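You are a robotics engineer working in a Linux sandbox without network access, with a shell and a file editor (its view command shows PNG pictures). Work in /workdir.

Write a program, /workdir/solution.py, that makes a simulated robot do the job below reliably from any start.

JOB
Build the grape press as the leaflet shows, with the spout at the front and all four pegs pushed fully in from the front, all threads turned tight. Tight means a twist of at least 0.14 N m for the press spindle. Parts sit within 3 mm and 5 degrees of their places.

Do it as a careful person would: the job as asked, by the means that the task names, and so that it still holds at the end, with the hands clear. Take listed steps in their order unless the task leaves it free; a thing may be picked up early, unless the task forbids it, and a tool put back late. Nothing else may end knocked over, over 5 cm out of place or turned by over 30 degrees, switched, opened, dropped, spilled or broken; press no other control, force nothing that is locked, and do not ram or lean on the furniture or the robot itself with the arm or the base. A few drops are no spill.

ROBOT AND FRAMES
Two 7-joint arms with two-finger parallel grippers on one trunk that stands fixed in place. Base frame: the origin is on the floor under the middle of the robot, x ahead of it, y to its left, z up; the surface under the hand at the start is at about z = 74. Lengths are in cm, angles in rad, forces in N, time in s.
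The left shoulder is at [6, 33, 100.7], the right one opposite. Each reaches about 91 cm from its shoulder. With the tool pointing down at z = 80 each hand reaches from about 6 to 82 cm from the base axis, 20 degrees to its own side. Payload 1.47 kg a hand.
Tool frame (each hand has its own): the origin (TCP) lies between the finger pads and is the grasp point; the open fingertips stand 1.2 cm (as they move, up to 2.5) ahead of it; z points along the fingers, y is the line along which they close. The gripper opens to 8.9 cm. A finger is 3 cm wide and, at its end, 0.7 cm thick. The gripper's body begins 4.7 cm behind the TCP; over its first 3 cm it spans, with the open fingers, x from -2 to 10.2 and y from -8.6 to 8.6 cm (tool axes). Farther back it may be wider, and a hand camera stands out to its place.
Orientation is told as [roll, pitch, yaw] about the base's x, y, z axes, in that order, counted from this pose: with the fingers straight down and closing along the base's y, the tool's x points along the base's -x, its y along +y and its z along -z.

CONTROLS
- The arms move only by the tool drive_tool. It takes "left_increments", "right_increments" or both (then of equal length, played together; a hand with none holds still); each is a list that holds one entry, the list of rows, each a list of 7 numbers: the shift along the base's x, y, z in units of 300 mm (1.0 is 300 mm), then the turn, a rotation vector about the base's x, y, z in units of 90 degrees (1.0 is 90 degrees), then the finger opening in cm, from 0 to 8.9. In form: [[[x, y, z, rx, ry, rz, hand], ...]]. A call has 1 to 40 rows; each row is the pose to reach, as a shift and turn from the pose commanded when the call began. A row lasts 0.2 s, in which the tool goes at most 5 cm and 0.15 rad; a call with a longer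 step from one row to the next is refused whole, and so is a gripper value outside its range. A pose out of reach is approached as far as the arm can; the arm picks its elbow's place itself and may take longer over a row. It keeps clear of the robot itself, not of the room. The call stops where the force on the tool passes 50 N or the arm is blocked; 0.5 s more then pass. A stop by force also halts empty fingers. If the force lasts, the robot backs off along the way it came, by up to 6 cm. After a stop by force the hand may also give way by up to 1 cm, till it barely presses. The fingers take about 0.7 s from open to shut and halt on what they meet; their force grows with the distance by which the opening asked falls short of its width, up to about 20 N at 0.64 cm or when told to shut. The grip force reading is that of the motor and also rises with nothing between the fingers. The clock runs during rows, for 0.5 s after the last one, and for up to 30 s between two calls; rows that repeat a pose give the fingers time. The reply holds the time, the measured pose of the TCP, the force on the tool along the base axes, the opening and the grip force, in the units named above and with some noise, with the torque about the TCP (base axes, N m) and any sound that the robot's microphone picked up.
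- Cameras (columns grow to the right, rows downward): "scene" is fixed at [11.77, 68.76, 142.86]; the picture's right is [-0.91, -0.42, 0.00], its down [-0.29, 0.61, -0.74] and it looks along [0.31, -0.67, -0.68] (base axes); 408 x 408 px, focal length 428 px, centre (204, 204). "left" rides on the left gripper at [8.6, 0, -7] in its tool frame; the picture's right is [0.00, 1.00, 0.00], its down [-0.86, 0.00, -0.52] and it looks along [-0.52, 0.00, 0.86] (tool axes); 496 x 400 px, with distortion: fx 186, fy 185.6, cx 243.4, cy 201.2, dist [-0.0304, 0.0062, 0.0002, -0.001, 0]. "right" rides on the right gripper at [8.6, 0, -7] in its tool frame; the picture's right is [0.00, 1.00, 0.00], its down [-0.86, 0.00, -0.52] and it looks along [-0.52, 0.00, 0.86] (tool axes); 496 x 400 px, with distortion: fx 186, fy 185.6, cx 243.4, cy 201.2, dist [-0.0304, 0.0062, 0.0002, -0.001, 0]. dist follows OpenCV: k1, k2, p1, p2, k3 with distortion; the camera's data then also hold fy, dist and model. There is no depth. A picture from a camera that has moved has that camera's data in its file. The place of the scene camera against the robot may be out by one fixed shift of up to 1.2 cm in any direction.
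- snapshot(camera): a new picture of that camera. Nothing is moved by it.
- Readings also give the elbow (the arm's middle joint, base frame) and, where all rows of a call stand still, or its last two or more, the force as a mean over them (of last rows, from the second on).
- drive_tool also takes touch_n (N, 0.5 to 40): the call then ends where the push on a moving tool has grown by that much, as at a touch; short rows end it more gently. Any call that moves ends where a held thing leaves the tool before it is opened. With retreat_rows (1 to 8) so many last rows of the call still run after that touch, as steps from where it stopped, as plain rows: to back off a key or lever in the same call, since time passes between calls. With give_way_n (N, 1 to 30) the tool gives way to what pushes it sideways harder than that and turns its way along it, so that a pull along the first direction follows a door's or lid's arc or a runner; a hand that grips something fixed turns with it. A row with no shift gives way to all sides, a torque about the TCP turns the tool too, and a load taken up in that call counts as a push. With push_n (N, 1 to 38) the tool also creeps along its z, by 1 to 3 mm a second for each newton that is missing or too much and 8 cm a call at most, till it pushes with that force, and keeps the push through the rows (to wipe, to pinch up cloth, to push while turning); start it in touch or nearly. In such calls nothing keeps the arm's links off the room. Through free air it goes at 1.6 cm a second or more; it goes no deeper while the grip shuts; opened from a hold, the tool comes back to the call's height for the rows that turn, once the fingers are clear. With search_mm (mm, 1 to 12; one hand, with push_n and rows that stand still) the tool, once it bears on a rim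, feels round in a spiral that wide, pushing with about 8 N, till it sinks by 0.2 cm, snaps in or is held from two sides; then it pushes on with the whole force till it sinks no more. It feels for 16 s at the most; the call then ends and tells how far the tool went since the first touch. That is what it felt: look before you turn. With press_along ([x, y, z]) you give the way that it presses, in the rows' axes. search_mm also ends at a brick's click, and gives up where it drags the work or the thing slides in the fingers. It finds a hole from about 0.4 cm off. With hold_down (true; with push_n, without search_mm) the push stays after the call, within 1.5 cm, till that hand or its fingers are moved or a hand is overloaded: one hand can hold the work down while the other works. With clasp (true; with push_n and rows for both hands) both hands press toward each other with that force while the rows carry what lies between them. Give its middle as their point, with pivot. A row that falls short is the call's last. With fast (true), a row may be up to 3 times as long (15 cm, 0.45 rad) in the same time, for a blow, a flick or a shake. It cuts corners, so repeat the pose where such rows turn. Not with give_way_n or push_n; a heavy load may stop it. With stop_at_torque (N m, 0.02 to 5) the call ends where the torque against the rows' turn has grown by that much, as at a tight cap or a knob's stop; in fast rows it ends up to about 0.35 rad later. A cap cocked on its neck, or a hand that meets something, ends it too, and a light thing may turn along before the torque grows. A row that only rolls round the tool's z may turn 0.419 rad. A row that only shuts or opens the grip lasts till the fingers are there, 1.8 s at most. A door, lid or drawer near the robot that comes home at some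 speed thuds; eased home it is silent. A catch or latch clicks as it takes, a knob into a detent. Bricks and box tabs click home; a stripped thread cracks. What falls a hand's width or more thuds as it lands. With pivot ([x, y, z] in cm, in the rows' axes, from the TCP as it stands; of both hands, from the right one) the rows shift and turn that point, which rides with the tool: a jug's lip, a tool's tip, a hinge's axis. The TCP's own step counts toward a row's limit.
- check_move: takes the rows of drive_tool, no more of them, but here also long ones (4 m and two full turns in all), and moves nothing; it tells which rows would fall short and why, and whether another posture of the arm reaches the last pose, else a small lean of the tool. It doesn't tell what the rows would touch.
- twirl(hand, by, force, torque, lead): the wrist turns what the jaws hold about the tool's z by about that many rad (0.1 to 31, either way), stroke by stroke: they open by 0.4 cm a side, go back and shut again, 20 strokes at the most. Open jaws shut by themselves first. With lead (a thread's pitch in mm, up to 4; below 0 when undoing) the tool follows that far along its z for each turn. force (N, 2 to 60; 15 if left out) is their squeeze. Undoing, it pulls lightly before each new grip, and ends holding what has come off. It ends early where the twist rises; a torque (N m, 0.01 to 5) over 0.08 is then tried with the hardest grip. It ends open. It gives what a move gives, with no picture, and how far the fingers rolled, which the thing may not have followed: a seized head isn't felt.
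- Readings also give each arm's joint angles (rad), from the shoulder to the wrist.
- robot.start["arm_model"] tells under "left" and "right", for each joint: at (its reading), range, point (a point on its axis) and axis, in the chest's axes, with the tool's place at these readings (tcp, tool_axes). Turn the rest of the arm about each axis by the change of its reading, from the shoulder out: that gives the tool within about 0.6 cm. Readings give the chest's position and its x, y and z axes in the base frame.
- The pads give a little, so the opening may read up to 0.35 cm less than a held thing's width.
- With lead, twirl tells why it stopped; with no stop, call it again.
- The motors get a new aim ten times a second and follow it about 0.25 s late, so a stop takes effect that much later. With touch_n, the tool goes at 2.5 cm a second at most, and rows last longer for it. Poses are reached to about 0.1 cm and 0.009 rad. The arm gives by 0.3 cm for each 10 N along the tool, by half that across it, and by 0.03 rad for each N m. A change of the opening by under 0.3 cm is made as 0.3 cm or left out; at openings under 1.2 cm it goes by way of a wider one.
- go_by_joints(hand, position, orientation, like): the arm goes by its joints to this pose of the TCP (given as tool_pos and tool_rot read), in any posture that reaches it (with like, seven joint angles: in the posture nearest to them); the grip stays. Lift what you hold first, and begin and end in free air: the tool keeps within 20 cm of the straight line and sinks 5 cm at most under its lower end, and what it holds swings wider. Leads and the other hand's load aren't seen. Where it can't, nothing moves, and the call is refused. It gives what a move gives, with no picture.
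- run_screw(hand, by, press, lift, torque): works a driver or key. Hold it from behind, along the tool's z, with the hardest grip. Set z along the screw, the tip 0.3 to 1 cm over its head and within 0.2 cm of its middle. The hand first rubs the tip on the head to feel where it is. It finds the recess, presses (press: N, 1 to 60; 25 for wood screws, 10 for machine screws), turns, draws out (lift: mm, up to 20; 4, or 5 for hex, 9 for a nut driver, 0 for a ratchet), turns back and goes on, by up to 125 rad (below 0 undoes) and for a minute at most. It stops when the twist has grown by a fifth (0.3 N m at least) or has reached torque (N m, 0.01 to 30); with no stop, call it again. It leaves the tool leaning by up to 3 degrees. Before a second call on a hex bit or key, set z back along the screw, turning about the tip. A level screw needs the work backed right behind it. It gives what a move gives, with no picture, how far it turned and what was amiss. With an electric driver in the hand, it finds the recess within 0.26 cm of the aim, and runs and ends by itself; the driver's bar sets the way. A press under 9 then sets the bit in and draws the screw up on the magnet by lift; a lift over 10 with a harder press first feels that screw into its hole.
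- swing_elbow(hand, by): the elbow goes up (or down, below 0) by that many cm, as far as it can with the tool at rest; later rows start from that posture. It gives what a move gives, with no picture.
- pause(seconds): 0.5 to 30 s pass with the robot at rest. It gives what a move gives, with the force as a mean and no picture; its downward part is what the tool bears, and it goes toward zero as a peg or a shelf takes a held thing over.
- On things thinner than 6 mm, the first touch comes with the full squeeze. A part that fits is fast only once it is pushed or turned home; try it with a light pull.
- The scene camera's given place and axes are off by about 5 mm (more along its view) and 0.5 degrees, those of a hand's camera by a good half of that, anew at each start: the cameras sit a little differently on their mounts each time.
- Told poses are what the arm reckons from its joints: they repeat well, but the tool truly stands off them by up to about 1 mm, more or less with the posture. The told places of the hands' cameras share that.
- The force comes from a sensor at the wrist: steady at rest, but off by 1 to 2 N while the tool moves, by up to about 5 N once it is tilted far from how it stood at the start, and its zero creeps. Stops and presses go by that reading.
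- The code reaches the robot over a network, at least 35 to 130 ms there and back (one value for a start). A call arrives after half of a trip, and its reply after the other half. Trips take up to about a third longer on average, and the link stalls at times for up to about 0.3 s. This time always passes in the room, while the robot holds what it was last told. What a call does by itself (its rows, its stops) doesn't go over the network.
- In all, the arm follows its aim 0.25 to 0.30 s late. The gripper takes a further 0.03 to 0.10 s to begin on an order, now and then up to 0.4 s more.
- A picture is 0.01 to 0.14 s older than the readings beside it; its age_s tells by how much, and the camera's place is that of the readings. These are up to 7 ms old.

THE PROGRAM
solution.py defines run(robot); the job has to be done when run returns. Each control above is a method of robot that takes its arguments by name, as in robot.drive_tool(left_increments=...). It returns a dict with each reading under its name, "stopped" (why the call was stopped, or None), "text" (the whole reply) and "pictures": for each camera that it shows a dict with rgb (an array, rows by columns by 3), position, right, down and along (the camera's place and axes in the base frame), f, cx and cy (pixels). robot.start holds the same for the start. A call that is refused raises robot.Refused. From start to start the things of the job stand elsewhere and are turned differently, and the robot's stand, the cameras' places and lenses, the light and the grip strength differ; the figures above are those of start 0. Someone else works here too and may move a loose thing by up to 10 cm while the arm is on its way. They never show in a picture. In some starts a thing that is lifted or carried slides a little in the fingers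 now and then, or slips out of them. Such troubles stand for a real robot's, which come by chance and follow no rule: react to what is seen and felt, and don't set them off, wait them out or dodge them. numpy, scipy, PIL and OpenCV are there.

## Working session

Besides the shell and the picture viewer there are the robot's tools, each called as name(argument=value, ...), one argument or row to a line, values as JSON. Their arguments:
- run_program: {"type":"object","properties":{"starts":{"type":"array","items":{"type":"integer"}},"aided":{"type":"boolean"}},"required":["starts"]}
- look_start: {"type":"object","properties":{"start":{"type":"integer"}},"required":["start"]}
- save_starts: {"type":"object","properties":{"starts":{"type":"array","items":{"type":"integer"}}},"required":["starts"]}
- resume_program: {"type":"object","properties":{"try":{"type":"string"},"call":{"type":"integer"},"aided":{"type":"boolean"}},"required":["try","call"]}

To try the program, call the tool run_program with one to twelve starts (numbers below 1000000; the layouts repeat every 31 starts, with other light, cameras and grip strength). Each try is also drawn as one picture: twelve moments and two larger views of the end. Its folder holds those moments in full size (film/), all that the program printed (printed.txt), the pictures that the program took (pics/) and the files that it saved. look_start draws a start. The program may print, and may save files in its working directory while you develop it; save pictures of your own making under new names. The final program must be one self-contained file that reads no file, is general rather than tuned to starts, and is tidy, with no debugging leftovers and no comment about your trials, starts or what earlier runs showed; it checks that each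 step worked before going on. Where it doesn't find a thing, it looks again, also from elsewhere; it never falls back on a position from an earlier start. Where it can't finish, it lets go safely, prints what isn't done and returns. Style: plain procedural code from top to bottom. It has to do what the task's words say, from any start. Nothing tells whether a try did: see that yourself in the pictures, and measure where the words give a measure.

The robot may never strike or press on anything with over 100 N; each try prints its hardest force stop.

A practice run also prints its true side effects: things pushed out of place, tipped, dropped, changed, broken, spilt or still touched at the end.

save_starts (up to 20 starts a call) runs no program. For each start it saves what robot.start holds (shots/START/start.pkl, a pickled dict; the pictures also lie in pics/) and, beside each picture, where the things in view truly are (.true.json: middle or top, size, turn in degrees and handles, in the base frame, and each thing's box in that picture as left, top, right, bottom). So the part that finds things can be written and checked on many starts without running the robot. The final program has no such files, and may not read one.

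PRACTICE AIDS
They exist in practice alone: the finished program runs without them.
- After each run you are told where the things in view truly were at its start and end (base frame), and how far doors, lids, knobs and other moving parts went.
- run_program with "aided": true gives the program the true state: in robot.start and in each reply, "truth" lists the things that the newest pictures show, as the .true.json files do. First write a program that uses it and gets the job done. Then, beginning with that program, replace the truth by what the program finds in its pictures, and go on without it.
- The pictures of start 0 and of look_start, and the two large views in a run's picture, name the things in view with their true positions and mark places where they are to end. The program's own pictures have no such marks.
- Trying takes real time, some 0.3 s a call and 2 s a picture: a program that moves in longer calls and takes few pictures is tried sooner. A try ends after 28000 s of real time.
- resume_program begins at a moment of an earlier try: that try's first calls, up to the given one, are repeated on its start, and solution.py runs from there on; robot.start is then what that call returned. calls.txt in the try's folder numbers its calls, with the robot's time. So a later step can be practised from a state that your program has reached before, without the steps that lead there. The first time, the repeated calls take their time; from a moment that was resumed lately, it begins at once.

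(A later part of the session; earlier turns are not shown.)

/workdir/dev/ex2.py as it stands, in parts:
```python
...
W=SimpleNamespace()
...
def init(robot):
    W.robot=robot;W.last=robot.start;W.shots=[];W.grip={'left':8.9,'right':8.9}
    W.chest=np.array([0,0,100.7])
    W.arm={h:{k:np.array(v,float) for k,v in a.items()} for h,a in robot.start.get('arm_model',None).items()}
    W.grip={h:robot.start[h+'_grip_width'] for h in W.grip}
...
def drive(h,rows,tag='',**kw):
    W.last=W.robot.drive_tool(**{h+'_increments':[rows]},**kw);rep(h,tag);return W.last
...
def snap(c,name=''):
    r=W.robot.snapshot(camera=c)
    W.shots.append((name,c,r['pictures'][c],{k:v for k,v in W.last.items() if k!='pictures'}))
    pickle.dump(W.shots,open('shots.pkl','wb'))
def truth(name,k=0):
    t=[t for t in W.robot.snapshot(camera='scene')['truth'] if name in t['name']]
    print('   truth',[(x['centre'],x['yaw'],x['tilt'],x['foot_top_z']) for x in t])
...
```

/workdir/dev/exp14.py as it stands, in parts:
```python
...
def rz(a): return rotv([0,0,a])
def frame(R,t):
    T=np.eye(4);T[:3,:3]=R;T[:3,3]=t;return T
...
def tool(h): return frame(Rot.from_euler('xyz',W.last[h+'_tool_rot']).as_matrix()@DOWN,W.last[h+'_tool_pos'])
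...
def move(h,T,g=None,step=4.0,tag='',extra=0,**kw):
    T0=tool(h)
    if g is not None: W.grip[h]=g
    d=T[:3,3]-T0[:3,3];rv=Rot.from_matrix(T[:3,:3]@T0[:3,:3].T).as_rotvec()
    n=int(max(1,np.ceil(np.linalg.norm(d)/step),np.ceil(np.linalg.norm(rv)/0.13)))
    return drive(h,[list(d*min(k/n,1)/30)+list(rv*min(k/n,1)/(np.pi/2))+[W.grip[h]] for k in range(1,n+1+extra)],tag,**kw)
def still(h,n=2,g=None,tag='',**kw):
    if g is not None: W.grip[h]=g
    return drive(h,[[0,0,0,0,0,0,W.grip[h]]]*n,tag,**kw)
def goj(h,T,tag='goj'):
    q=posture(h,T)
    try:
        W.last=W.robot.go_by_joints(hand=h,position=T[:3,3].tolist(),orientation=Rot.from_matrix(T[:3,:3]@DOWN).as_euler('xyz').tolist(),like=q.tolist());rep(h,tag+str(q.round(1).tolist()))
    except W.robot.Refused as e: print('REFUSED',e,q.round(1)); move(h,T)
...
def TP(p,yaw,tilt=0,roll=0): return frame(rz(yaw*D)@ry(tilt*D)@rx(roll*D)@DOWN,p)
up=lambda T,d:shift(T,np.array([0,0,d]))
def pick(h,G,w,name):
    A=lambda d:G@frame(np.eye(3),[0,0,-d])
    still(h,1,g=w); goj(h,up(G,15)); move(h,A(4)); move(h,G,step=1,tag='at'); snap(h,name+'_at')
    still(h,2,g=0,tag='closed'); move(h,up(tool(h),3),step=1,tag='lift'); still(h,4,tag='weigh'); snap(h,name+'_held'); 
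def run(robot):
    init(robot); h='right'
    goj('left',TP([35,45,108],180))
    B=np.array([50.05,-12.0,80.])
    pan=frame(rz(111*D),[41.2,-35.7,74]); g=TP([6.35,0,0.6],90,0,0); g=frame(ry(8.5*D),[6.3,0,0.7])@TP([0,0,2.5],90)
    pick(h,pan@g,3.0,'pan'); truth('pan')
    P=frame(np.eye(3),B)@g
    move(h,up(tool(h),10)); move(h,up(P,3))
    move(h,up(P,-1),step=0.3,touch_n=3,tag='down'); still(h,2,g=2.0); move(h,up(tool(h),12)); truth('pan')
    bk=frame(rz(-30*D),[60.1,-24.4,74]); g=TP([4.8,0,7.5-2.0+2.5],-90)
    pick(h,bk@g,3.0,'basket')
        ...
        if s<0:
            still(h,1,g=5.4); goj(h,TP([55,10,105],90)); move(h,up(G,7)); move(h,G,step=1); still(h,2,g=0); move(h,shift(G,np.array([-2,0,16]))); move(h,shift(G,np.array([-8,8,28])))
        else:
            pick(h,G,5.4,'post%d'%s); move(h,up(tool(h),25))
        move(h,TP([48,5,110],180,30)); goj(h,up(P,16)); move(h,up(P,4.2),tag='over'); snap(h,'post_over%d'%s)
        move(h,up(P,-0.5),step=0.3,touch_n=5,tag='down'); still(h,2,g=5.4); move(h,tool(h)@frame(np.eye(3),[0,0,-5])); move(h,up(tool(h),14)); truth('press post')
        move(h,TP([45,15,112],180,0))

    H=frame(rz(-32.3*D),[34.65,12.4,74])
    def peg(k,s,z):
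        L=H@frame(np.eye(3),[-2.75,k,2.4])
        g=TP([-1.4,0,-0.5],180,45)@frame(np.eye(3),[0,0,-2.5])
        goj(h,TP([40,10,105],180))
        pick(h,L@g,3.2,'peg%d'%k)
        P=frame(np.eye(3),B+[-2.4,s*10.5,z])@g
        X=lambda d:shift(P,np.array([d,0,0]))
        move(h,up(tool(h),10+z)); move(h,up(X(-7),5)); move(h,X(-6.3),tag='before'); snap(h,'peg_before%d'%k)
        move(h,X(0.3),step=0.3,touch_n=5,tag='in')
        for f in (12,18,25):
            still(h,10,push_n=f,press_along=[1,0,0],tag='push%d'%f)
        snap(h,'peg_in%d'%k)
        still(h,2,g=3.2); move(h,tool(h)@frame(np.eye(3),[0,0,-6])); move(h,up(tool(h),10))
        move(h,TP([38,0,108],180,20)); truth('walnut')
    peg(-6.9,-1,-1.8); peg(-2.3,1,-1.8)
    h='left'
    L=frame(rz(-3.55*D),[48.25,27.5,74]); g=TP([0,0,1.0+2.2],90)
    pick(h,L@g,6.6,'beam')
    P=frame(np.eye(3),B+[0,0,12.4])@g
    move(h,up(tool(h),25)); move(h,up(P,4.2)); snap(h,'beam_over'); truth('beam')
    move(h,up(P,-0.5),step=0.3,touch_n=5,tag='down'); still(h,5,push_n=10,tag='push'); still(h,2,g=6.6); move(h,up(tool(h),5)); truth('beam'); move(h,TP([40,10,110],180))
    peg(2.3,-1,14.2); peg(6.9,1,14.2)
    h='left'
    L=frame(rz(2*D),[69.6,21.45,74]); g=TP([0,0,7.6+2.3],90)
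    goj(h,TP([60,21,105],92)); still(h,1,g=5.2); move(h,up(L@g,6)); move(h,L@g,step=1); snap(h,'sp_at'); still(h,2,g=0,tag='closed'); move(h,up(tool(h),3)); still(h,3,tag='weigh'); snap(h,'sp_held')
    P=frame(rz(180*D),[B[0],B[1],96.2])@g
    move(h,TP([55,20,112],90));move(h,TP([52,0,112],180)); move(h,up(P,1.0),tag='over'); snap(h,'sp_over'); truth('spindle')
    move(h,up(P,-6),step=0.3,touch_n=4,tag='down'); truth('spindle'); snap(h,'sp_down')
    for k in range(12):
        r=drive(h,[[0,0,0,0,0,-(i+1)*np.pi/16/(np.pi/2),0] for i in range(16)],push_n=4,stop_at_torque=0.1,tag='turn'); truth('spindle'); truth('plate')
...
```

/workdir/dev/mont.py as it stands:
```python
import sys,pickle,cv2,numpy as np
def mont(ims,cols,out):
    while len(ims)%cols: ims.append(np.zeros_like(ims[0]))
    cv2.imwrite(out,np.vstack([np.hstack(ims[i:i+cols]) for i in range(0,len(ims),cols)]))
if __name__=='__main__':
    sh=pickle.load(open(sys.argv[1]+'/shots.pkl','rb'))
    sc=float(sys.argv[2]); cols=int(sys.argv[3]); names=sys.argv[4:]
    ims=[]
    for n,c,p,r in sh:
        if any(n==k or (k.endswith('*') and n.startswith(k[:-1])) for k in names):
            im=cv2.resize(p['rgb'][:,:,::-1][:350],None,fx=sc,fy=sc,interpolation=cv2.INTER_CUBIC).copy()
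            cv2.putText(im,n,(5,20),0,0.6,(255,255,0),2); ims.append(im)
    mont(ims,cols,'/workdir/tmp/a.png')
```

```bash
cd /workdir
grep -n "go_by_joints" runs/012_start0/calls.txt | head -20; python - <<'E'
s=open('/workdir/dev/exp14.py').read()
i=s.index("    goj('left',TP([35,45,108],180))"); j=s.index("    H=frame(rz(-32.3*D)")
s=s[:i]+"    B=np.array([50.05,-12.0,80.]); goj('right',TP([25,-62,110],160)); h='left'\n"+s[j:]
s=s.replace("    still(h,2,g=3.2); move(h,tool(h)@frame(np.eye(3),[0,0,-6])); move(h,up(tool(h),10))","XX").replace("    XX","        still(h,2,g=3.2); move(h,tool(h)@frame(np.eye(3),[0,0,-3])); move(h,up(tool(h),12))")
s=s.replace("peg(2.3,-1,14.2); peg(6.9,1,14.2)","peg(2.3,1,14.2); peg(6.9,-1,14.2); goj(h,TP([45,10,110],180))")
s=s.replace("pick(h,L@g,6.6,'beam')","goj(h,TP([45,10,110],180)); pick(h,L@g,6.6,'beam')")
open('/workdir/solution.py','w').write(s)
E
sed -n '/^def run/,$p' solution.py
```

```text
1:1 3.1 s go_by_joints
3:3 8.1 s go_by_joints
19:19 31.1 s go_by_joints
33:33 51.0 s go_by_joints
47:47 72.9 s go_by_joints
63:63 97.1 s go_by_joints
70:70 113.3 s go_by_joints
80:80 128.0 s go_by_joints
90:90 141.6 s go_by_joints
99:99 156.1 s go_by_joints
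100:100 159.1 s go_by_joints
122:122 195.8 s go_by_joints
124:124 198.0 s go_by_joints
146:146 233.4 s go_by_joints
149:149 236.8 s go_by_joints
166:166 263.1 s go_by_joints
168:168 266.0 s go_by_joints
190:190 305.9 s go_by_joints
192:192 308.8 s go_by_joints
214:214 347.5 s go_by_joints
def run(robot):
    init(robot); h='right'
    B=np.array([50.05,-12.0,80.]); goj('right',TP([25,-62,110],160)); h='left'
    H=frame(rz(-32.3*D),[34.65,12.4,74])
    def peg(k,s,z):
        L=H@frame(np.eye(3),[-2.75,k,2.4])
        g=TP([-1.4,0,-0.5],180,45)@frame(np.eye(3),[0,0,-2.5])
        goj(h,TP([40,10,105],180))
        pick(h,L@g,3.2,'peg%d'%k)
        P=frame(np.eye(3),B+[-2.4,s*10.5,z])@g
        X=lambda d:shift(P,np.array([d,0,0]))
        move(h,up(tool(h),10+z)); move(h,up(X(-7),5)); move(h,X(-6.3),tag='before'); snap(h,'peg_before%d'%k)
        move(h,X(0.3),step=0.3,touch_n=5,tag='in')
        for f in (12,18,25):
            still(h,10,push_n=f,press_along=[1,0,0],tag='push%d'%f)
        snap(h,'peg_in%d'%k)
        still(h,2,g=3.2); move(h,tool(h)@frame(np.eye(3),[0,0,-3])); move(h,up(tool(h),12))
        move(h,TP([38,0,108],180,20)); truth('walnut')
    peg(-6.9,-1,-1.8); peg(-2.3,1,-1.8)
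    h='left'
    L=frame(rz(-3.55*D),[48.25,27.5,74]); g=TP([0,0,1.0+2.2],90)
    goj(h,TP([45,10,110],180)); pick(h,L@g,6.6,'beam')
    P=frame(np.eye(3),B+[0,0,12.4])@g
    move(h,up(tool(h),25)); move(h,up(P,4.2)); snap(h,'beam_over'); truth('beam')
    move(h,up(P,-0.5),step=0.3,touch_n=5,tag='down'); still(h,5,push_n=10,tag='push'); still(h,2,g=6.6); move(h,up(tool(h),5)); truth('beam'); move(h,TP([40,10,110],180))
    peg(2.3,1,14.2); peg(6.9,-1,14.2); goj(h,TP([45,10,110],180))
    h='left'
    L=frame(rz(2*D),[69.6,21.45,74]); g=TP([0,0,7.6+2.3],90)
    goj(h,TP([60,21,105],92)); still(h,1,g=5.2); move(h,up(L@g,6)); move(h,L@g,step=1); snap(h,'sp_at'); still(h,2,g=0,tag='closed'); move(h,up(tool(h),3)); still(h,3,tag='weigh'); snap(h,'sp_held')
    P=frame(rz(180*D),[B[0],B[1],96.2])@g
    move(h,TP([55,20,112],90));move(h,TP([52,0,112],180)); move(h,up(P,1.0),tag='over'); snap(h,'sp_over'); truth('spindle')
    move(h,up(P,-6),step=0.3,touch_n=4,tag='down'); truth('spindle'); snap(h,'sp_down')
    for k in range(12):
        r=drive(h,[[0,0,0,0,0,-(i+1)*np.pi/16/(np.pi/2),0] for i in range(16)],push_n=4,stop_at_torque=0.1,tag='turn'); truth('spindle'); truth('plate')
        if r['stopped']: break
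        still(h,2,g=4.4); move(h,up(tool(h),3.2)); drive(h,[[0,0,0,0,0,(i+1)*np.pi/8/(np.pi/2),4.4] for i in range(8)]); move(h,up(tool(h),-3.2),step=1); still(h,2,g=0)
    still(h,4,tag='hold')
    print(W.last['text'])
```

resume_program(
  try="012_start0",
  call=98,
  aided=true,
)

```text
start 0: the program ran to its end; ended at 458 s after 195 calls; force stops 0; side effects: wp screw is still touched; picture: runs/015_start0/film.png
truly, at the start (base frame, cm): must pan middle [41.7, -36.9, 75.0], turned 21.0 degrees; grape basket middle [60.1, -24.4, 77.7], turned -32.0 degrees; pressing plate middle [39.0, -60.3, 76.1], turned -150.0 degrees; thrust block middle [57.7, -48.0, 75.2], turned -55.0 degrees; press beam middle [48.2, 27.5, 75.9], turned 86.0 degrees; press post middle [31.5, 31.2, 75.6], turned -67.0 degrees; walnut peg middle [37.4, 18.7, 76.5], turned -122.0 degrees; walnut peg middle [32.5, 10.9, 76.5], turned -122.0 degrees; press post middle [68.4, 6.6, 75.6], turned 179.0 degrees; walnut peg middle [35.0, 14.8, 76.5], turned -122.0 degrees; walnut peg middle [30.1, 7.0, 76.5], turned -122.0 degrees; press spindle middle [69.6, 21.4, 78.8], turned 92.0 degrees; peg holder middle [34.6, 12.4, 75.3], turned -122.0 degrees; post holder middle [59.5, 17.0, 75.9], turned -90.0 degrees
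truly, at the end (base frame, cm): must pan middle [48.8, -12.0, 81.0], turned -90.0 degrees; grape basket middle [50.1, -12.1, 84.1], turned -92.0 degrees; pressing plate middle [50.1, -12.0, 87.7], turned -150.0 degrees; thrust block middle [50.1, -12.0, 90.2], turned -55.0 degrees; press beam middle [50.0, -12.0, 94.3], turned 91.0 degrees; press post middle [49.9, -1.5, 86.2], turned -89.0 degrees; walnut peg middle [37.6, -26.5, 74.7], turned 51.0 degrees; walnut peg middle [49.3, -1.5, 78.1], turned -89.0 degrees; press post middle [50.0, -22.5, 86.2], turned -90.0 degrees; walnut peg middle [35.0, 14.8, 76.5], turned -122.0 degrees; walnut peg middle [49.3, -22.5, 78.1], turned -89.0 degrees; press spindle middle [50.0, -12.0, 96.4], turned -71.0 degrees; peg holder middle [34.6, 12.3, 75.3], turned -122.0 degrees; press leaflet middle [84.9, -11.4, 87.3], turned -92.0 degrees; post holder middle [59.5, 17.0, 75.9], turned -90.0 degrees
1] M[-0.02, 0.06, 0.02] w3.15 gf20.2 q[0.6, 0.6, 0.4, 1.1, -0.2, 1.5, -0.7] stop=None
   truth [([50.0, -12.0, 96.7], 91.0, 0, [91.8, 101.6])]
   truth [([50.1, -12.0, 87.7], -150.0, 0, [85.6, 89.8])]
[] t446.2 p[50.0, -12.0, 100.9] r[0.0, -0.003, 1.572] F[-0.1, 0.5, 0.4] M[-0.07, -0.01, -0.02] w4.44 gf0.1 q[0.6, 0.6, 0.4, 1.1, -0.2, 1.5, -0.7] stop=None
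[] t447.1 p[49.95, -12.04, 104.08] r[-0.002, -0.002, 1.572] F[-0.1, 0.5, 0.7] M[-0.06, -0.02, -0.01] w4.44 gf0.1 q[0.6, 0.6, 0.4, 1.0, -0.2, 1.6, -0.7] stop=None
[] t449.5 p[49.96, -12.04, 104.06] r[-0.002, 0.0, -1.566] F[0.0, 0.7, 0.7] M[-0.09, 0.0, -0.02] w4.44 gf0.1 q[0.9, 0.6, -0.1, 1.0, 0.1, 1.5, 2.3] stop=None
[] t450.9 p[49.97, -12.01, 100.94] r[-0.002, 0.0, -1.567] F[-0.1, 0.0, 1.2] M[0.02, -0.02, -0.02] w4.44 gf0.0 q[0.9, 0.6, -0.1, 1.1, 0.1, 1.4, 2.3] stop=None
[] t452.1 p[49.99, -12.0, 100.92] r[-0.002, 0.0, -1.567] F[0.4, 0.2, 0.8] M[-0.03, 0.02, -0.02] w3.15 gf19.8 q[0.9, 0.6, -0.1, 1.1, 0.1, 1.4, 2.3] stop=None
[turn] t455.9 p[49.93, -12.02, 100.57] r[-0.002, -0.003, 1.817] F[0.1, 0.6, 2.3] M[0.02, -0.04, -0.15] w3.15 gf20.1 q[0.6, 0.6, 0.4, 1.1, -0.2, 1.4, -0.4] stop=stopped in row 16 (left hand): the torque grew by the amount asked; the commanded pose is now the measured one
    | stopped in row 16 (left hand): the torque grew by the amount asked; the commanded pose is now the measured one
   truth [([50.0, -12.0, 96.4], -71.0, 0, [91.5, 101.3])]
   truth [([50.1, -12.0, 87.7], -150.0, 0, [85.6, 89.8])]
[hold] t457.5 p[49.95, -12.01, 100.56] r[-0.002, -0.003, 1.821] F[0.1, 0.8, 1.1] M[-0.01, -0.01, -0.15] w3.15 gf20.2 q[0.6, 0.6, 0.4, 1.1, -0.2, 1.4, -0.4] stop=None
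t: 457.5
left_tool_pos: [49.95, -12.01, 100.56]
left_tool_rot: [-0.002, -0.003, 1.821]
left_wrist_force: [0.1, 0.8, 1.1]
left_mean force: [0.24, 0.54, 1.34]
left_torque: [-0.01, -0.01, -0.15]
left_grip_width: 3.15
left_grip_force: 20.2
left_joint angles: [0.576, 0.599, 0.354, 1.133, -0.202, 1.443, -0.422]
left_elbow: [22.29, 20.3, 122.11]
right_tool_pos: [25.05, -61.96, 109.98]
right_tool_rot: [0.0, 0.0, 2.795]
right_wrist_force: [0.2, 0.2, -0.6]
right_mean force: [0.08, 0.19, -0.6]
right_torque: [-0.05, 0.02, 0.02]
right_grip_width: 5.99
right_grip_force: 0.1
right_joint angles: [-1.011, -0.438, 0.017, 2.084, 0.007, 1.496, -0.649]
right_elbow: [1.99, -26.41, 129.5]
left joints allow a turn about the tool's z of: [2.793, -3.665]
chest position: [0.01, 0.02, 100.72]
chest axes: [[1.0, 0.0, 0.0], [0.0, 1.0, 0.0], [0.0, 0.0, 1.0]]
```

```bash
cd /workdir && cat runs/015_start0/printed.txt | sed -E 's/stopped in row ([0-9]+) \((left|right) hand\): the force on the tool changed.*/touch row \1/; s/ M\[[^]]*\]//; s/stop=None//' | grep -v "| touch" | grep -E "^\[(closed|before|in|push|turn|down|weigh)|truth|\||REFUSED" | cut -c1-200 | sed -n '1,62p'
```

```text
[closed] t165.4 p[25.97, 9.81, 77.64] r[0.006, 0.782, 2.587] F[0.3, 0.8, 0.2] w1.81 gf19.6 q[0.8, -0.2, 0.1, 3.0, -2.6, 0.5, 2.9] 
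[weigh] t168.1 p[25.92, 9.78, 80.65] r[0.006, 0.782, 2.585] F[-0.1, 0.2, 0.2] w1.81 gf20.3 q[0.8, -0.3, 0.1, 3.0, -2.5, 0.3, 2.8] 
    | left hand out of reach, approached as far as the arm can: row 9 (row 9: the arm would meet the other arm; short by 1.8 cm and 0.035 rad)
[before] t173.3 p[38.31, -22.55, 79.42] r[0.003, 0.789, -3.142] F[0.0, 0.1, 0.7] w1.81 gf19.9 q[0.7, 0.9, 0.8, 1.7, -1.6, 1.2, 2.2] 
[in] t178.4 p[44.42, -22.54, 79.44] r[0.002, 0.785, 3.14] F[-4.2, 2.0, 1.0] w1.78 gf20.1 q[0.6, 0.9, 0.7, 1.6, -1.6, 1.2, 2.1] 
[push12] t181.0 p[44.45, -22.59, 79.44] r[-0.009, 0.778, 3.134] F[-11.8, 4.9, 2.6] w1.78 gf20.0 q[0.6, 0.9, 0.7, 1.6, -1.6, 1.2, 2.0] 
[push18] t183.6 p[44.76, -22.57, 79.39] r[-0.014, 0.775, 3.131] F[-17.6, 10.1, 4.9] w1.78 gf19.6 q[0.6, 0.9, 0.7, 1.5, -1.6, 1.2, 2.0] 
[push25] t186.3 p[44.76, -22.57, 79.39] r[-0.016, 0.773, 3.129] F[-25.0, 13.9, 6.9] w1.78 gf19.9 q[0.6, 0.9, 0.7, 1.5, -1.6, 1.2, 2.0] 
   truth []
    | left hand out of reach, approached as far as the arm can: row 3 (row 3: the arm would meet the robot's body; short by 1.0 cm and 0.0 rad)
[closed] t203.7 p[28.42, 13.61, 77.65] r[0.007, 0.782, 2.583] F[0.0, 0.6, 0.7] w1.78 gf19.7 q[1.2, -0.2, -0.6, 3.0, -2.8, 0.5, 2.8] 
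[weigh] t206.4 p[28.4, 13.63, 80.68] r[0.007, 0.782, 2.581] F[-0.2, 0.2, 0.5] w1.78 gf20.0 q[1.1, -0.4, -0.5, 3.1, -2.7, 0.4, 2.6] 
[before] t210.3 p[38.24, -1.48, 79.43] r[-0.007, 0.789, 3.133] F[0.0, 0.2, 0.7] w1.78 gf20.3 q[0.6, 0.3, 0.4, 2.4, -1.6, 0.7, 2.4] 
[in] t215.4 p[44.48, -1.51, 79.42] r[-0.003, 0.778, 3.135] F[-3.1, 0.2, 0.7] w1.78 gf19.4 q[0.5, 0.4, 0.4, 2.3, -1.7, 0.7, 2.3] 
[push12] t218.1 p[44.52, -1.56, 79.37] r[-0.003, 0.775, 3.137] F[-11.9, 3.2, 3.3] w1.78 gf19.7 q[0.5, 0.4, 0.4, 2.3, -1.7, 0.7, 2.3] 
[push18] t220.7 p[44.78, -1.57, 79.32] r[-0.005, 0.771, 3.135] F[-18.0, 4.1, 3.6] w1.78 gf19.3 q[0.5, 0.4, 0.4, 2.3, -1.7, 0.7, 2.3] 
[push25] t223.3 p[44.79, -1.58, 79.32] r[-0.009, 0.77, 3.131] F[-24.5, 7.0, 6.6] w1.78 gf19.6 q[0.5, 0.4, 0.4, 2.3, -1.7, 0.7, 2.3] 
   truth []
[closed] t239.4 p[48.21, 27.53, 77.15] r[0.0, 0.0, 1.504] F[0.7, -0.4, 0.8] w4.81 gf20.1 q[0.1, 0.2, -0.0, 2.4, 0.0, 0.5, -1.5] 
[weigh] t242.0 p[48.26, 27.49, 80.21] r[-0.002, 0.0, 1.505] F[0.2, 0.0, -2.7] w4.81 gf20.0 q[0.1, 0.1, -0.0, 2.4, 0.0, 0.6, -1.5] 
   truth []
[down] t250.9 p[50.05, -12.0, 95.57] r[0.003, 0.003, 1.574] F[0.0, 0.1, -1.2] w4.81 gf19.1 q[0.6, 0.6, 0.3, 1.3, -0.2, 1.3, -0.7] stop=touch row 16
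[push] t252.5 p[50.07, -12.01, 95.57] r[0.002, 0.005, 1.572] F[-2.0, 2.7, 7.9] w4.81 gf20.0 q[0.6, 0.6, 0.3, 1.3, -0.2, 1.3, -0.7] 
   truth [([50.1, -12.1, 94.3], 90.0, 0, [92.4, 96.2])]
    | left hand out of reach, approached as far as the arm can: row 3 (row 3: the arm would meet the robot's body; short by 3.1 cm and 0.0 rad)
    | left hand out of reach, approached as far as the arm can: row 1 (row 1: the arm would meet the robot's body; short by 0.9 cm and 0.0 rad)
[closed] t269.0 p[29.72, 18.28, 86.64] r[-0.002, 0.787, 2.576] F[-0.2, 0.2, 0.6] w0.0 gf16.4 q[0.6, -0.7, 0.2, 3.0, 2.8, -0.0, -2.5] 
[weigh] t271.6 p[29.69, 18.32, 89.63] r[-0.002, 0.785, 2.576] F[-0.1, 0.4, 0.8] w0.0 gf16.8 q[0.7, -0.8, 0.1, 3.0, 2.7, -0.2, -2.5] 
[before] t277.7 p[38.19, -1.53, 95.53] r[-0.002, 0.785, -3.14] F[0.2, 0.4, 1.2] w0.0 gf16.2 q[0.9, 0.3, 0.5, 2.1, 2.0, -1.0, -1.1] 
[in] t283.6 p[44.83, -1.54, 95.39] r[-0.002, 0.785, -3.14] F[-0.1, 0.4, 0.6] w0.0 gf16.5 q[0.8, 0.4, 0.4, 1.9, 1.9, -0.9, -1.2] 
[push12] t286.2 p[45.68, -1.58, 95.36] r[0.004, 0.784, -3.142] F[-12.8, 3.4, 2.4] w0.0 gf13.6 q[0.8, 0.4, 0.4, 1.9, 1.9, -0.9, -1.2] 
[push18] t288.9 p[45.79, -1.62, 95.31] r[0.0, 0.778, 3.138] F[-18.6, 4.1, 1.7] w0.0 gf14.0 q[0.8, 0.4, 0.4, 1.9, 2.0, -0.9, -1.2] 
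[push25] t291.5 p[45.89, -1.67, 95.28] r[0.0, 0.777, 3.136] F[-24.4, 5.5, 2.2] w0.0 gf13.5 q[0.7, 0.4, 0.4, 1.9, 2.0, -0.9, -1.2] 
   truth [([37.5, 18.6, 76.5], -122.0, 90, [75.4, 77.5]), ([49.3, -1.5, 78.1], -89.0, 90, [77.1, 79.2]), ([35.0, 14.8, 76.5], -122.0, 90, [75.4, 77.5]), ([49.3, -22.5, 78.1], -89.0, 90, [77.1, 79.2])]
    | left hand out of reach, approached as far as the arm can: row 3 (row 3: the arm would meet the robot's body; short by 3.0 cm and 0.0 rad)
[closed] t317.2 p[33.4, 21.45, 77.75] r[0.001, 0.787, 2.584] F[-0.2, 0.7, 0.6] w1.81 gf20.1 q[0.0, -0.2, 0.4, 3.0, 2.8, 0.5, -2.9] 
[weigh] t319.9 p[33.38, 21.41, 80.73] r[0.002, 0.787, 2.585] F[-0.2, 0.4, 0.6] w1.81 gf19.5 q[0.2, -0.4, 0.3, 3.0, 2.7, 0.4, -2.7] 
    | left hand out of reach, approached as far as the arm can: row 11 (row 11: the arm would meet the other arm; short by 1.2 cm and 0.017 rad)
[before] t327.4 p[36.99, -17.63, 100.93] r[-0.007, 0.787, 3.072] F[-0.1, 0.6, 1.0] w1.81 gf19.9 q[1.6, 0.8, -0.7, 1.0, 2.9, -1.1, -1.9] 
    | left hand out of reach, approached as far as the arm can: row 1 (row 1: the arm would meet the other arm; short by 3.6 cm and 0.035 rad)
[in] t332.7 p[41.55, -20.22, 97.78] r[0.016, 0.785, 3.117] F[-0.4, 1.0, 0.4] w1.78 gf19.7 q[1.3, 1.1, -0.2, 0.4, 2.6, -1.3, -1.9] 
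    | left hand out of reach, approached as far as the arm can: row 22 (row 22: the arm is stretched; short by 0.5 cm and 0.0 rad)
[push12] t333.7 p[42.4, -19.98, 97.65] r[0.01, 0.791, 3.115] F[0.2, 0.5, 0.1] w1.78 gf19.8 q[1.3, 1.1, -0.2, 0.4, 2.6, -1.3, -1.9] 
    | left hand out of reach, approached as far as the arm can: row 2 (row 2: the arm is stretched; short by 0.0 cm and 0.0 rad)
[push18] t334.5 p[42.7, -19.95, 97.67] r[0.012, 0.792, 3.115] F[0.0, 0.7, 1.2] w1.78 gf20.2 q[1.3, 1.1, -0.2, 0.4, 2.6, -1.3, -1.9] 
    | left hand out of reach, approached as far as the arm can: row 1 (row 1: the arm is stretched; short by 0.0 cm and 0.0 rad)
[push25] t335.5 p[43.24, -19.82, 97.58] r[0.012, 0.796, 3.115] F[-0.1, 0.3, 0.4] w1.78 gf19.3 q[1.3, 1.1, -0.1, 0.4, 2.5, -1.3, -1.9] 
    | left hand out of reach, approached as far as the arm can: row 2 (row 2: the arm is stretched; short by 0.0 cm and 0.0 rad)
    | left hand out of reach, approached as far as the arm can: row 1 (row 1: the arm is stretched; short by 3.0 cm and 0.0 rad)
   truth [([37.6, -26.5, 74.7], 51.0, 85, [73.3, 76.2]), ([49.3, -1.5, 78.1], -89.0, 90, [77.1, 79.2]), ([35.0, 14.8, 76.5], -122.0, 90, [75.4, 77.5]), ([49.3, -22.5, 78.1], -89.0, 90, [77.1, 79.2])]
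[closed] t357.5 p[69.53, 21.4, 83.93] r[0.002, -0.002, 1.602] F[0.0, 0.2, 1.4] w3.18 gf19.4 q[0.2, 0.7, 0.0, 1.4, -0.0, 1.1, -1.4] 
[weigh] t361.2 p[69.49, 21.41, 86.86] r[0.002, -0.002, 1.602] F[0.0, 0.5, 0.5] w3.18 gf20.0 q[0.2, 0.7, 0.0, 1.3, -0.0, 1.1, -1.4] 
   truth [([50.0, -12.1, 102.0], -89.0, 0, [97.1, 106.8])]
[down] t373.3 p[50.01, -11.97, 104.22] r[0.007, 0.0, -1.571] F[-0.3, 1.4, 0.8] w3.18 gf20.3 q[0.8, 0.6, -0.1, 1.0, 0.0, 1.5, 2.3] stop=touch row 13
   truth [([50.0, -12.0, 99.2], -89.0, 0, [94.3, 104.0])]
[turn] t377.4 p[49.99, -12.05, 103.86] r[0.004, 0.0, 1.569] F[0.4, -0.1, 3.3] w3.18 gf20.0 q[0.6, 0.6, 0.4, 1.0, -0.2, 1.6, -0.7] 
   truth [([50.0, -12.0, 98.8], 91.0, 0, [93.9, 103.7])]
   truth [([50.1, -12.0, 87.7], -150.0, 0, [85.6, 89.8])]
[turn] t388.4 p[50.02, -12.0, 103.41] r[0.0, 0.0, 1.569] F[0.1, 0.1, 2.9] w3.18 gf19.8 q[0.6, 0.6, 0.4, 1.0, -0.2, 1.5, -0.7] 
   truth [([50.0, -12.0, 98.4], -89.0, 0, [93.6, 103.3])]
   truth [([50.1, -12.0, 87.7], -150.0, 0, [85.6, 89.8])]
[turn] t400.0 p[50.0, -11.98, 102.95] r[-0.002, 0.0, 1.571] F[0.1, -0.1, 3.1] w3.18 gf20.1 q[0.6, 0.6, 0.4, 1.0, -0.2, 1.5, -0.7] 
```

```bash
cd /workdir && python dev/mont.py runs/015_start0 1 3 'peg_before*' 'peg6_held' 'peg2_held'
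```

```text
(no output)
```

View /workdir/tmp/a.png

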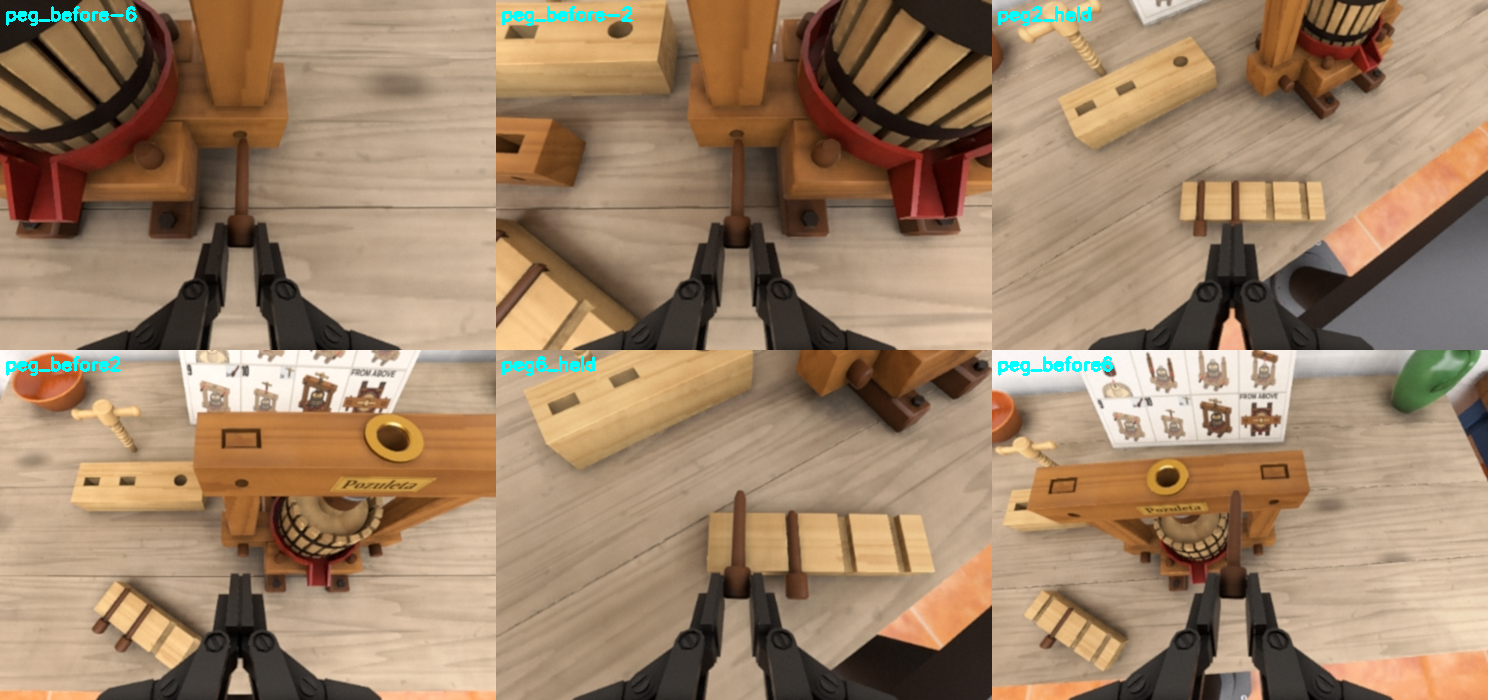

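```bash
cd /workdir && cat dev/ex2.py > solution.py && cat >> solution.py <<'E'
def run(robot):
    init(robot); h='left'; W.grip[h]=0
    still(h,2,g=5); truth('spindle'); move(h,up(tool(h),4)); still(h,5); truth('spindle'); snap(h,'released'); move(h,up(tool(h),-4),step=1); still(h,2,g=0); truth('spindle')
    for k in range(9):
        r=drive(h,[[0,0,0,0,0,-(i+1)*np.pi/16/(np.pi/2),0] for i in range(16)],push_n=4,stop_at_torque=0.05,tag='turn'); truth('spindle')
        if r['stopped']: break
        still(h,2,g=4.4); move(h,up(tool(h),3.2)); drive(h,[[0,0,0,0,0,(i+1)*np.pi/8/(np.pi/2),4.4] for i in range(8)]); move(h,up(tool(h),-3.2),step=1); still(h,2,g=0)
    for k in range(25):
        drive(h,[[0,0,0,0,0,-0.06/(np.pi/2),0]]*4,tag='more'); truth('spindle')
    truth('beam')
E
tail -3 runs/015_start0/calls.txt
```

```text
291 456.0 s snapshot
292 456.1 s snapshot
293 457.5 s drive_tool
```

resume_program(
  try="012_start0",
  call=230,
  aided=true,
)

```text
start 0: the program ran to its end; ended at 500 s after 111 calls; force stops 0; side effects: wp screw is still touched; picture: runs/016_start0/film.png
truly, at the start (base frame, cm): must pan middle [41.7, -36.9, 75.0], turned 21.0 degrees; grape basket middle [60.1, -24.4, 77.7], turned -32.0 degrees; pressing plate middle [39.0, -60.3, 76.1], turned -150.0 degrees; thrust block middle [57.7, -48.0, 75.2], turned -55.0 degrees; press beam middle [48.2, 27.5, 75.9], turned 86.0 degrees; press post middle [31.5, 31.2, 75.6], turned -67.0 degrees; walnut peg middle [37.4, 18.7, 76.5], turned -122.0 degrees; walnut peg middle [32.5, 10.9, 76.5], turned -122.0 degrees; press post middle [68.4, 6.6, 75.6], turned 179.0 degrees; walnut peg middle [35.0, 14.8, 76.5], turned -122.0 degrees; walnut peg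 middle [30.1, 7.0, 76.5], turned -122.0 degrees; press spindle middle [69.6, 21.4, 78.8], turned 92.0 degrees; peg holder middle [34.6, 12.4, 75.3], turned -122.0 degrees; post holder middle [59.5, 17.0, 75.9], turned -90.0 degrees
truly, at the end (base frame, cm): must pan middle [48.8, -12.0, 81.0], turned -90.0 degrees; grape basket middle [50.1, -12.1, 84.1], turned -92.0 degrees; pressing plate middle [50.1, -12.0, 87.7], turned -150.0 degrees; thrust block middle [50.1, -12.0, 90.2], turned -55.0 degrees; press beam middle [49.9, -12.0, 94.4], turned 88.0 degrees; press post middle [50.1, -1.5, 86.2], turned -91.0 degrees; walnut peg middle [37.4, 18.7, 76.5], turned -122.0 degrees; walnut peg middle [32.5, 10.9, 76.5], turned -122.0 degrees; press post middle [49.8, -22.5, 86.2], turned -91.0 degrees; walnut peg middle [35.0, 14.8, 76.5], turned -122.0 degrees; walnut peg middle [30.1, 7.0, 76.5], turned -122.0 degrees; press spindle middle [49.9, -12.0, 96.4], turned -91.0 degrees; peg holder middle [34.6, 12.4, 75.3], turned -122.0 degrees; press leaflet middle [84.9, -11.4, 87.3], turned -92.0 degrees; post holder middle [59.5, 17.0, 75.9], turned -90.0 degrees
 101.3])]
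[more] t482.8 p[49.85, -11.99, 100.55] r[-0.002, 0.003, 1.059] F[0.0, -0.8, 0.6] M[-0.07, -0.06, 0.14] w3.15 gf20.0 q[0.5, 0.6, 0.5, 1.1, -0.3, 1.4, -1.1] stop=None
   truth [([49.9, -11.9, 96.4], -91.0, 0, [91.5, 101.3])]
[more] t484.3 p[49.93, -11.94, 100.59] r[-0.003, 0.002, 1.004] F[1.5, 0.7, 0.8] M[-0.03, -0.05, 0.37] w3.11 gf19.9 q[0.5, 0.6, 0.5, 1.1, -0.3, 1.4, -1.2] stop=None
   truth [([49.9, -11.9, 96.4], -91.0, 0, [91.6, 101.3])]
[more] t485.8 p[49.93, -11.92, 100.58] r[-0.003, 0.002, 0.974] F[0.0, 0.4, 0.5] M[-0.04, 0.01, 1.25] w3.26 gf19.8 q[0.5, 0.6, 0.5, 1.2, -0.3, 1.4, -1.2] stop=None
   truth [([49.9, -11.9, 96.4], -91.0, 0, [91.6, 101.3])]
[more] t487.3 p[49.94, -11.92, 100.56] r[-0.003, 0.002, 0.918] F[0.0, 0.3, 0.7] M[-0.08, 0.06, 1.36] w3.51 gf20.0 q[0.5, 0.6, 0.5, 1.1, -0.3, 1.4, -1.3] stop=None
   truth [([49.9, -11.9, 96.4], -91.0, 0, [91.6, 101.3])]
[more] t488.8 p[49.96, -11.89, 100.54] r[-0.003, 0.002, 0.859] F[-0.7, 0.1, 0.7] M[-0.02, -0.02, 1.54] w3.85 gf20.2 q[0.5, 0.6, 0.5, 1.1, -0.3, 1.4, -1.3] stop=None
   truth [([50.0, -11.9, 96.4], -91.0, 0, [91.6, 101.3])]
[more] t490.3 p[49.93, -11.87, 100.48] r[-0.004, 0.002, 0.805] F[1.6, 1.1, 0.8] M[-0.05, 0.04, 1.75] w4.14 gf20.4 q[0.5, 0.6, 0.5, 1.2, -0.3, 1.4, -1.4] stop=None
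   truth [([49.9, -11.9, 96.4], -91.0, 0, [91.6, 101.3])]
[more] t492.6 p[49.93, -11.91, 100.44] r[-0.002, 0.002, 0.752] F[-0.4, 0.3, 0.6] M[-0.02, 0.0, 2.01] w4.51 gf20.6 q[0.5, 0.6, 0.5, 1.1, -0.3, 1.4, -1.4] stop=None
   truth [([49.9, -11.9, 96.4], -91.0, 0, [91.6, 101.3])]
[more] t494.9 p[49.95, -11.89, 100.43] r[0.002, 0.002, 0.703] F[0.4, 3.0, -0.8] M[-0.09, 0.01, 2.3] w4.88 gf20.5 q[0.5, 0.6, 0.5, 1.1, -0.3, 1.5, -1.5] stop=None
   truth [([50.0, -12.0, 96.4], -91.0, 0, [91.6, 101.3])]
[more] t496.4 p[49.91, -11.93, 100.44] r[0.001, 0.003, 0.655] F[0.1, 0.7, -2.2] M[-0.06, 0.0, 2.79] w5.29 gf19.8 q[0.5, 0.6, 0.5, 1.1, -0.3, 1.5, -1.5] stop=None
   truth [([49.9, -12.0, 96.4], -91.0, 0, [91.6, 101.3])]
[more] t497.9 p[49.9, -11.92, 100.44] r[0.004, 0.003, 0.616] F[0.2, 1.4, -2.8] M[-0.1, -0.01, 3.39] w5.62 gf19.5 q[0.5, 0.6, 0.6, 1.1, -0.3, 1.5, -1.6] stop=None
   truth [([49.9, -12.0, 96.4], -91.0, 0, [91.6, 101.3])]
[more] t499.4 p[49.89, -11.92, 100.42] r[0.003, 0.003, 0.576] F[0.0, 0.6, -3.1] M[-0.01, -0.01, 4.02] w5.99 gf20.1 q[0.5, 0.6, 0.6, 1.1, -0.3, 1.5, -1.6] stop=None
   truth [([49.9, -12.0, 96.4], -91.0, 1, [91.6, 101.3])]
   truth [([49.9, -12.0, 94.4], 88.0, 1, [92.5, 96.3])]
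```

```bash
cd /workdir && cat runs/016_start0/printed.txt | sed -E 's/ q\[[^]]*\]//; s/stop=None//' | (head -12; echo ...; grep -E "^\[(turn|more)|\|" | sed -n '4,28p') | cut -c1-170; cat runs/016_start0/printed.txt | sed -E 's/ q\[[^]]*\]//; s/stop=None//' | grep -E "^\[(turn|more)|\|" | sed -n '6,25p' | cut -c1-170
```

```text
[] t366.0 p[49.97, -11.95, 104.15] r[0.0, -0.004, -1.573] F[-0.4, 0.3, 0.8] M[-0.03, -0.07, 0.0] w4.96 gf0.1 
   truth [([50.0, -12.0, 99.1], -90.0, 0, [94.3, 104.0])]
[] t366.9 p[49.95, -11.93, 108.15] r[0.0, -0.004, -1.573] F[0.1, 0.3, 0.1] M[-0.02, 0.02, 0.0] w4.96 gf0.0 
[] t368.5 p[49.95, -11.92, 108.18] r[0.0, -0.004, -1.573] F[0.3, 0.4, 0.7] M[-0.04, 0.05, -0.01] w4.96 gf0.1 
   truth [([50.0, -12.0, 99.1], -90.0, 0, [94.3, 104.0])]
[] t370.0 p[49.9, -11.93, 104.2] r[0.0, -0.004, -1.573] F[0.3, 0.3, 0.7] M[-0.03, 0.04, -0.01] w4.96 gf0.1 
[] t371.3 p[49.91, -11.93, 104.2] r[0.0, -0.004, -1.573] F[0.2, 0.2, 1.0] M[-0.04, 0.0, 0.0] w3.18 gf19.9 
   truth [([49.9, -12.0, 99.2], -90.0, 0, [94.3, 104.0])]
[turn] t375.2 p[49.94, -11.98, 103.84] r[0.0, 0.002, 1.571] F[0.6, 0.4, 3.1] M[-0.03, 0.01, 0.03] w3.18 gf19.9 
   truth [([49.9, -12.0, 98.8], 91.0, 0, [93.9, 103.7])]
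[] t376.9 p[49.95, -11.97, 103.71] r[0.0, 0.002, 1.571] F[-0.2, 0.4, 0.6] M[-0.04, -0.03, -0.01] w4.37 gf0.0 
[] t377.8 p[49.96, -11.98, 106.97] r[-0.002, 0.003, 1.571] F[-0.1, 0.6, 1.0] M[-0.08, -0.02, -0.01] w4.37 gf0.0 
...
[more] t484.3 p[49.93, -11.94, 100.59] r[-0.003, 0.002, 1.004] F[1.5, 0.7, 0.8] M[-0.03, -0.05, 0.37] w3.11 gf19.9 
[more] t485.8 p[49.93, -11.92, 100.58] r[-0.003, 0.002, 0.974] F[0.0, 0.4, 0.5] M[-0.04, 0.01, 1.25] w3.26 gf19.8 
[more] t487.3 p[49.94, -11.92, 100.56] r[-0.003, 0.002, 0.918] F[0.0, 0.3, 0.7] M[-0.08, 0.06, 1.36] w3.51 gf20.0 
[more] t488.8 p[49.96, -11.89, 100.54] r[-0.003, 0.002, 0.859] F[-0.7, 0.1, 0.7] M[-0.02, -0.02, 1.54] w3.85 gf20.2 
[more] t490.3 p[49.93, -11.87, 100.48] r[-0.004, 0.002, 0.805] F[1.6, 1.1, 0.8] M[-0.05, 0.04, 1.75] w4.14 gf20.4 
[more] t492.6 p[49.93, -11.91, 100.44] r[-0.002, 0.002, 0.752] F[-0.4, 0.3, 0.6] M[-0.02, 0.0, 2.01] w4.51 gf20.6 
[more] t494.9 p[49.95, -11.89, 100.43] r[0.002, 0.002, 0.703] F[0.4, 3.0, -0.8] M[-0.09, 0.01, 2.3] w4.88 gf20.5 
[more] t496.4 p[49.91, -11.93, 100.44] r[0.001, 0.003, 0.655] F[0.1, 0.7, -2.2] M[-0.06, 0.0, 2.79] w5.29 gf19.8 
[more] t497.9 p[49.9, -11.92, 100.44] r[0.004, 0.003, 0.616] F[0.2, 1.4, -2.8] M[-0.1, -0.01, 3.39] w5.62 gf19.5 
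[more] t499.4 p[49.89, -11.92, 100.42] r[0.003, 0.003, 0.576] F[0.0, 0.6, -3.1] M[-0.01, -0.01, 4.02] w5.99 gf20.1 
[turn] t434.6 p[49.92, -11.94, 101.45] r[0.0, 0.003, 1.566] F[1.4, -0.6, 3.9] M[0.03, -0.07, 0.01] w3.15 gf20.6 
[turn] t445.7 p[49.91, -11.93, 100.95] r[-0.002, 0.004, 1.569] F[0.6, 0.1, 4.1] M[-0.05, 0.09, 0.01] w3.15 gf19.7 
[turn] t458.1 p[49.87, -11.98, 100.43] r[-0.004, 0.002, 1.946] F[0.5, -0.2, 1.8] M[-0.02, -0.05, -0.13] w3.15 gf19.5 stop=stopped in row 15 (left hand): the torque grew b
    | stopped in row 15 (left hand): the torque grew by the amount asked; the commanded pose is now the measured one
[more] t460.4 p[49.89, -11.98, 100.41] r[-0.002, 0.002, 1.897] F[0.0, -0.4, 0.4] M[-0.03, -0.01, 0.07] w3.15 gf19.8 
[more] t461.9 p[49.92, -11.98, 100.46] r[-0.003, 0.001, 1.838] F[0.2, 0.5, 0.7] M[-0.07, 0.05, 0.12] w3.15 gf19.9 
[more] t463.4 p[49.92, -11.99, 100.46] r[-0.003, 0.0, 1.777] F[0.1, 0.2, 0.6] M[-0.04, 0.02, 0.14] w3.15 gf19.9 
[more] t464.9 p[49.92, -11.99, 100.45] r[-0.004, 0.0, 1.717] F[0.0, 0.4, 0.3] M[-0.08, 0.02, 0.17] w3.15 gf19.8 
[more] t467.2 p[49.92, -11.98, 100.45] r[-0.004, -0.002, 1.664] F[-0.2, 0.5, 0.6] M[-0.02, -0.01, 0.18] w3.15 gf20.6 
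[more] t468.6 p[49.94, -11.99, 100.48] r[-0.003, -0.004, 1.595] F[0.3, -0.1, 0.5] M[0.02, 0.04, 0.13] w3.15 gf19.9 
[more] t470.1 p[49.95, -12.01, 100.5] r[-0.003, -0.002, 1.538] F[0.7, -0.3, 0.8] M[-0.03, 0.06, 0.08] w3.15 gf19.9 
[more] t471.6 p[49.96, -12.01, 100.52] r[-0.002, -0.002, 1.478] F[0.0, 0.3, 0.4] M[-0.04, 0.05, 0.19] w3.11 gf19.1 
[more] t473.1 p[49.96, -11.92, 100.52] r[-0.004, -0.002, 1.424] F[0.5, -0.8, 0.3] M[0.0, -0.02, 0.2] w3.11 gf20.2 
[more] t474.6 p[49.93, -11.95, 100.51] r[-0.002, -0.002, 1.36] F[0.3, 0.7, 0.7] M[-0.04, -0.1, 0.21] w3.11 gf20.0 
[more] t476.1 p[49.94, -11.97, 100.51] r[-0.002, -0.002, 1.302] F[0.1, 0.1, 0.5] M[-0.05, -0.02, 0.24] w3.11 gf19.8 
[more] t477.6 p[49.95, -11.96, 100.53] r[-0.002, -0.002, 1.242] F[-0.1, 0.3, 0.7] M[-0.04, -0.02, 0.26] w3.15 gf19.1 
[more] t479.1 p[49.95, -11.97, 100.54] r[-0.002, -0.002, 1.182] F[-0.2, 0.2, 1.0] M[-0.06, -0.02, 0.23] w3.15 gf19.7 
[more] t480.6 p[50.0, -11.96, 100.56] r[0.002, 0.003, 1.115] F[0.8, 0.8, 0.7] M[-0.05, -0.05, 0.14] w3.15 gf20.5 
[more] t482.8 p[49.85, -11.99, 100.55] r[-0.002, 0.003, 1.059] F[0.0, -0.8, 0.6] M[-0.07, -0.06, 0.14] w3.15 gf20.0 
[more] t484.3 p[49.93, -11.94, 100.59] r[-0.003, 0.002, 1.004] F[1.5, 0.7, 0.8] M[-0.03, -0.05, 0.37] w3.11 gf19.9 
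```

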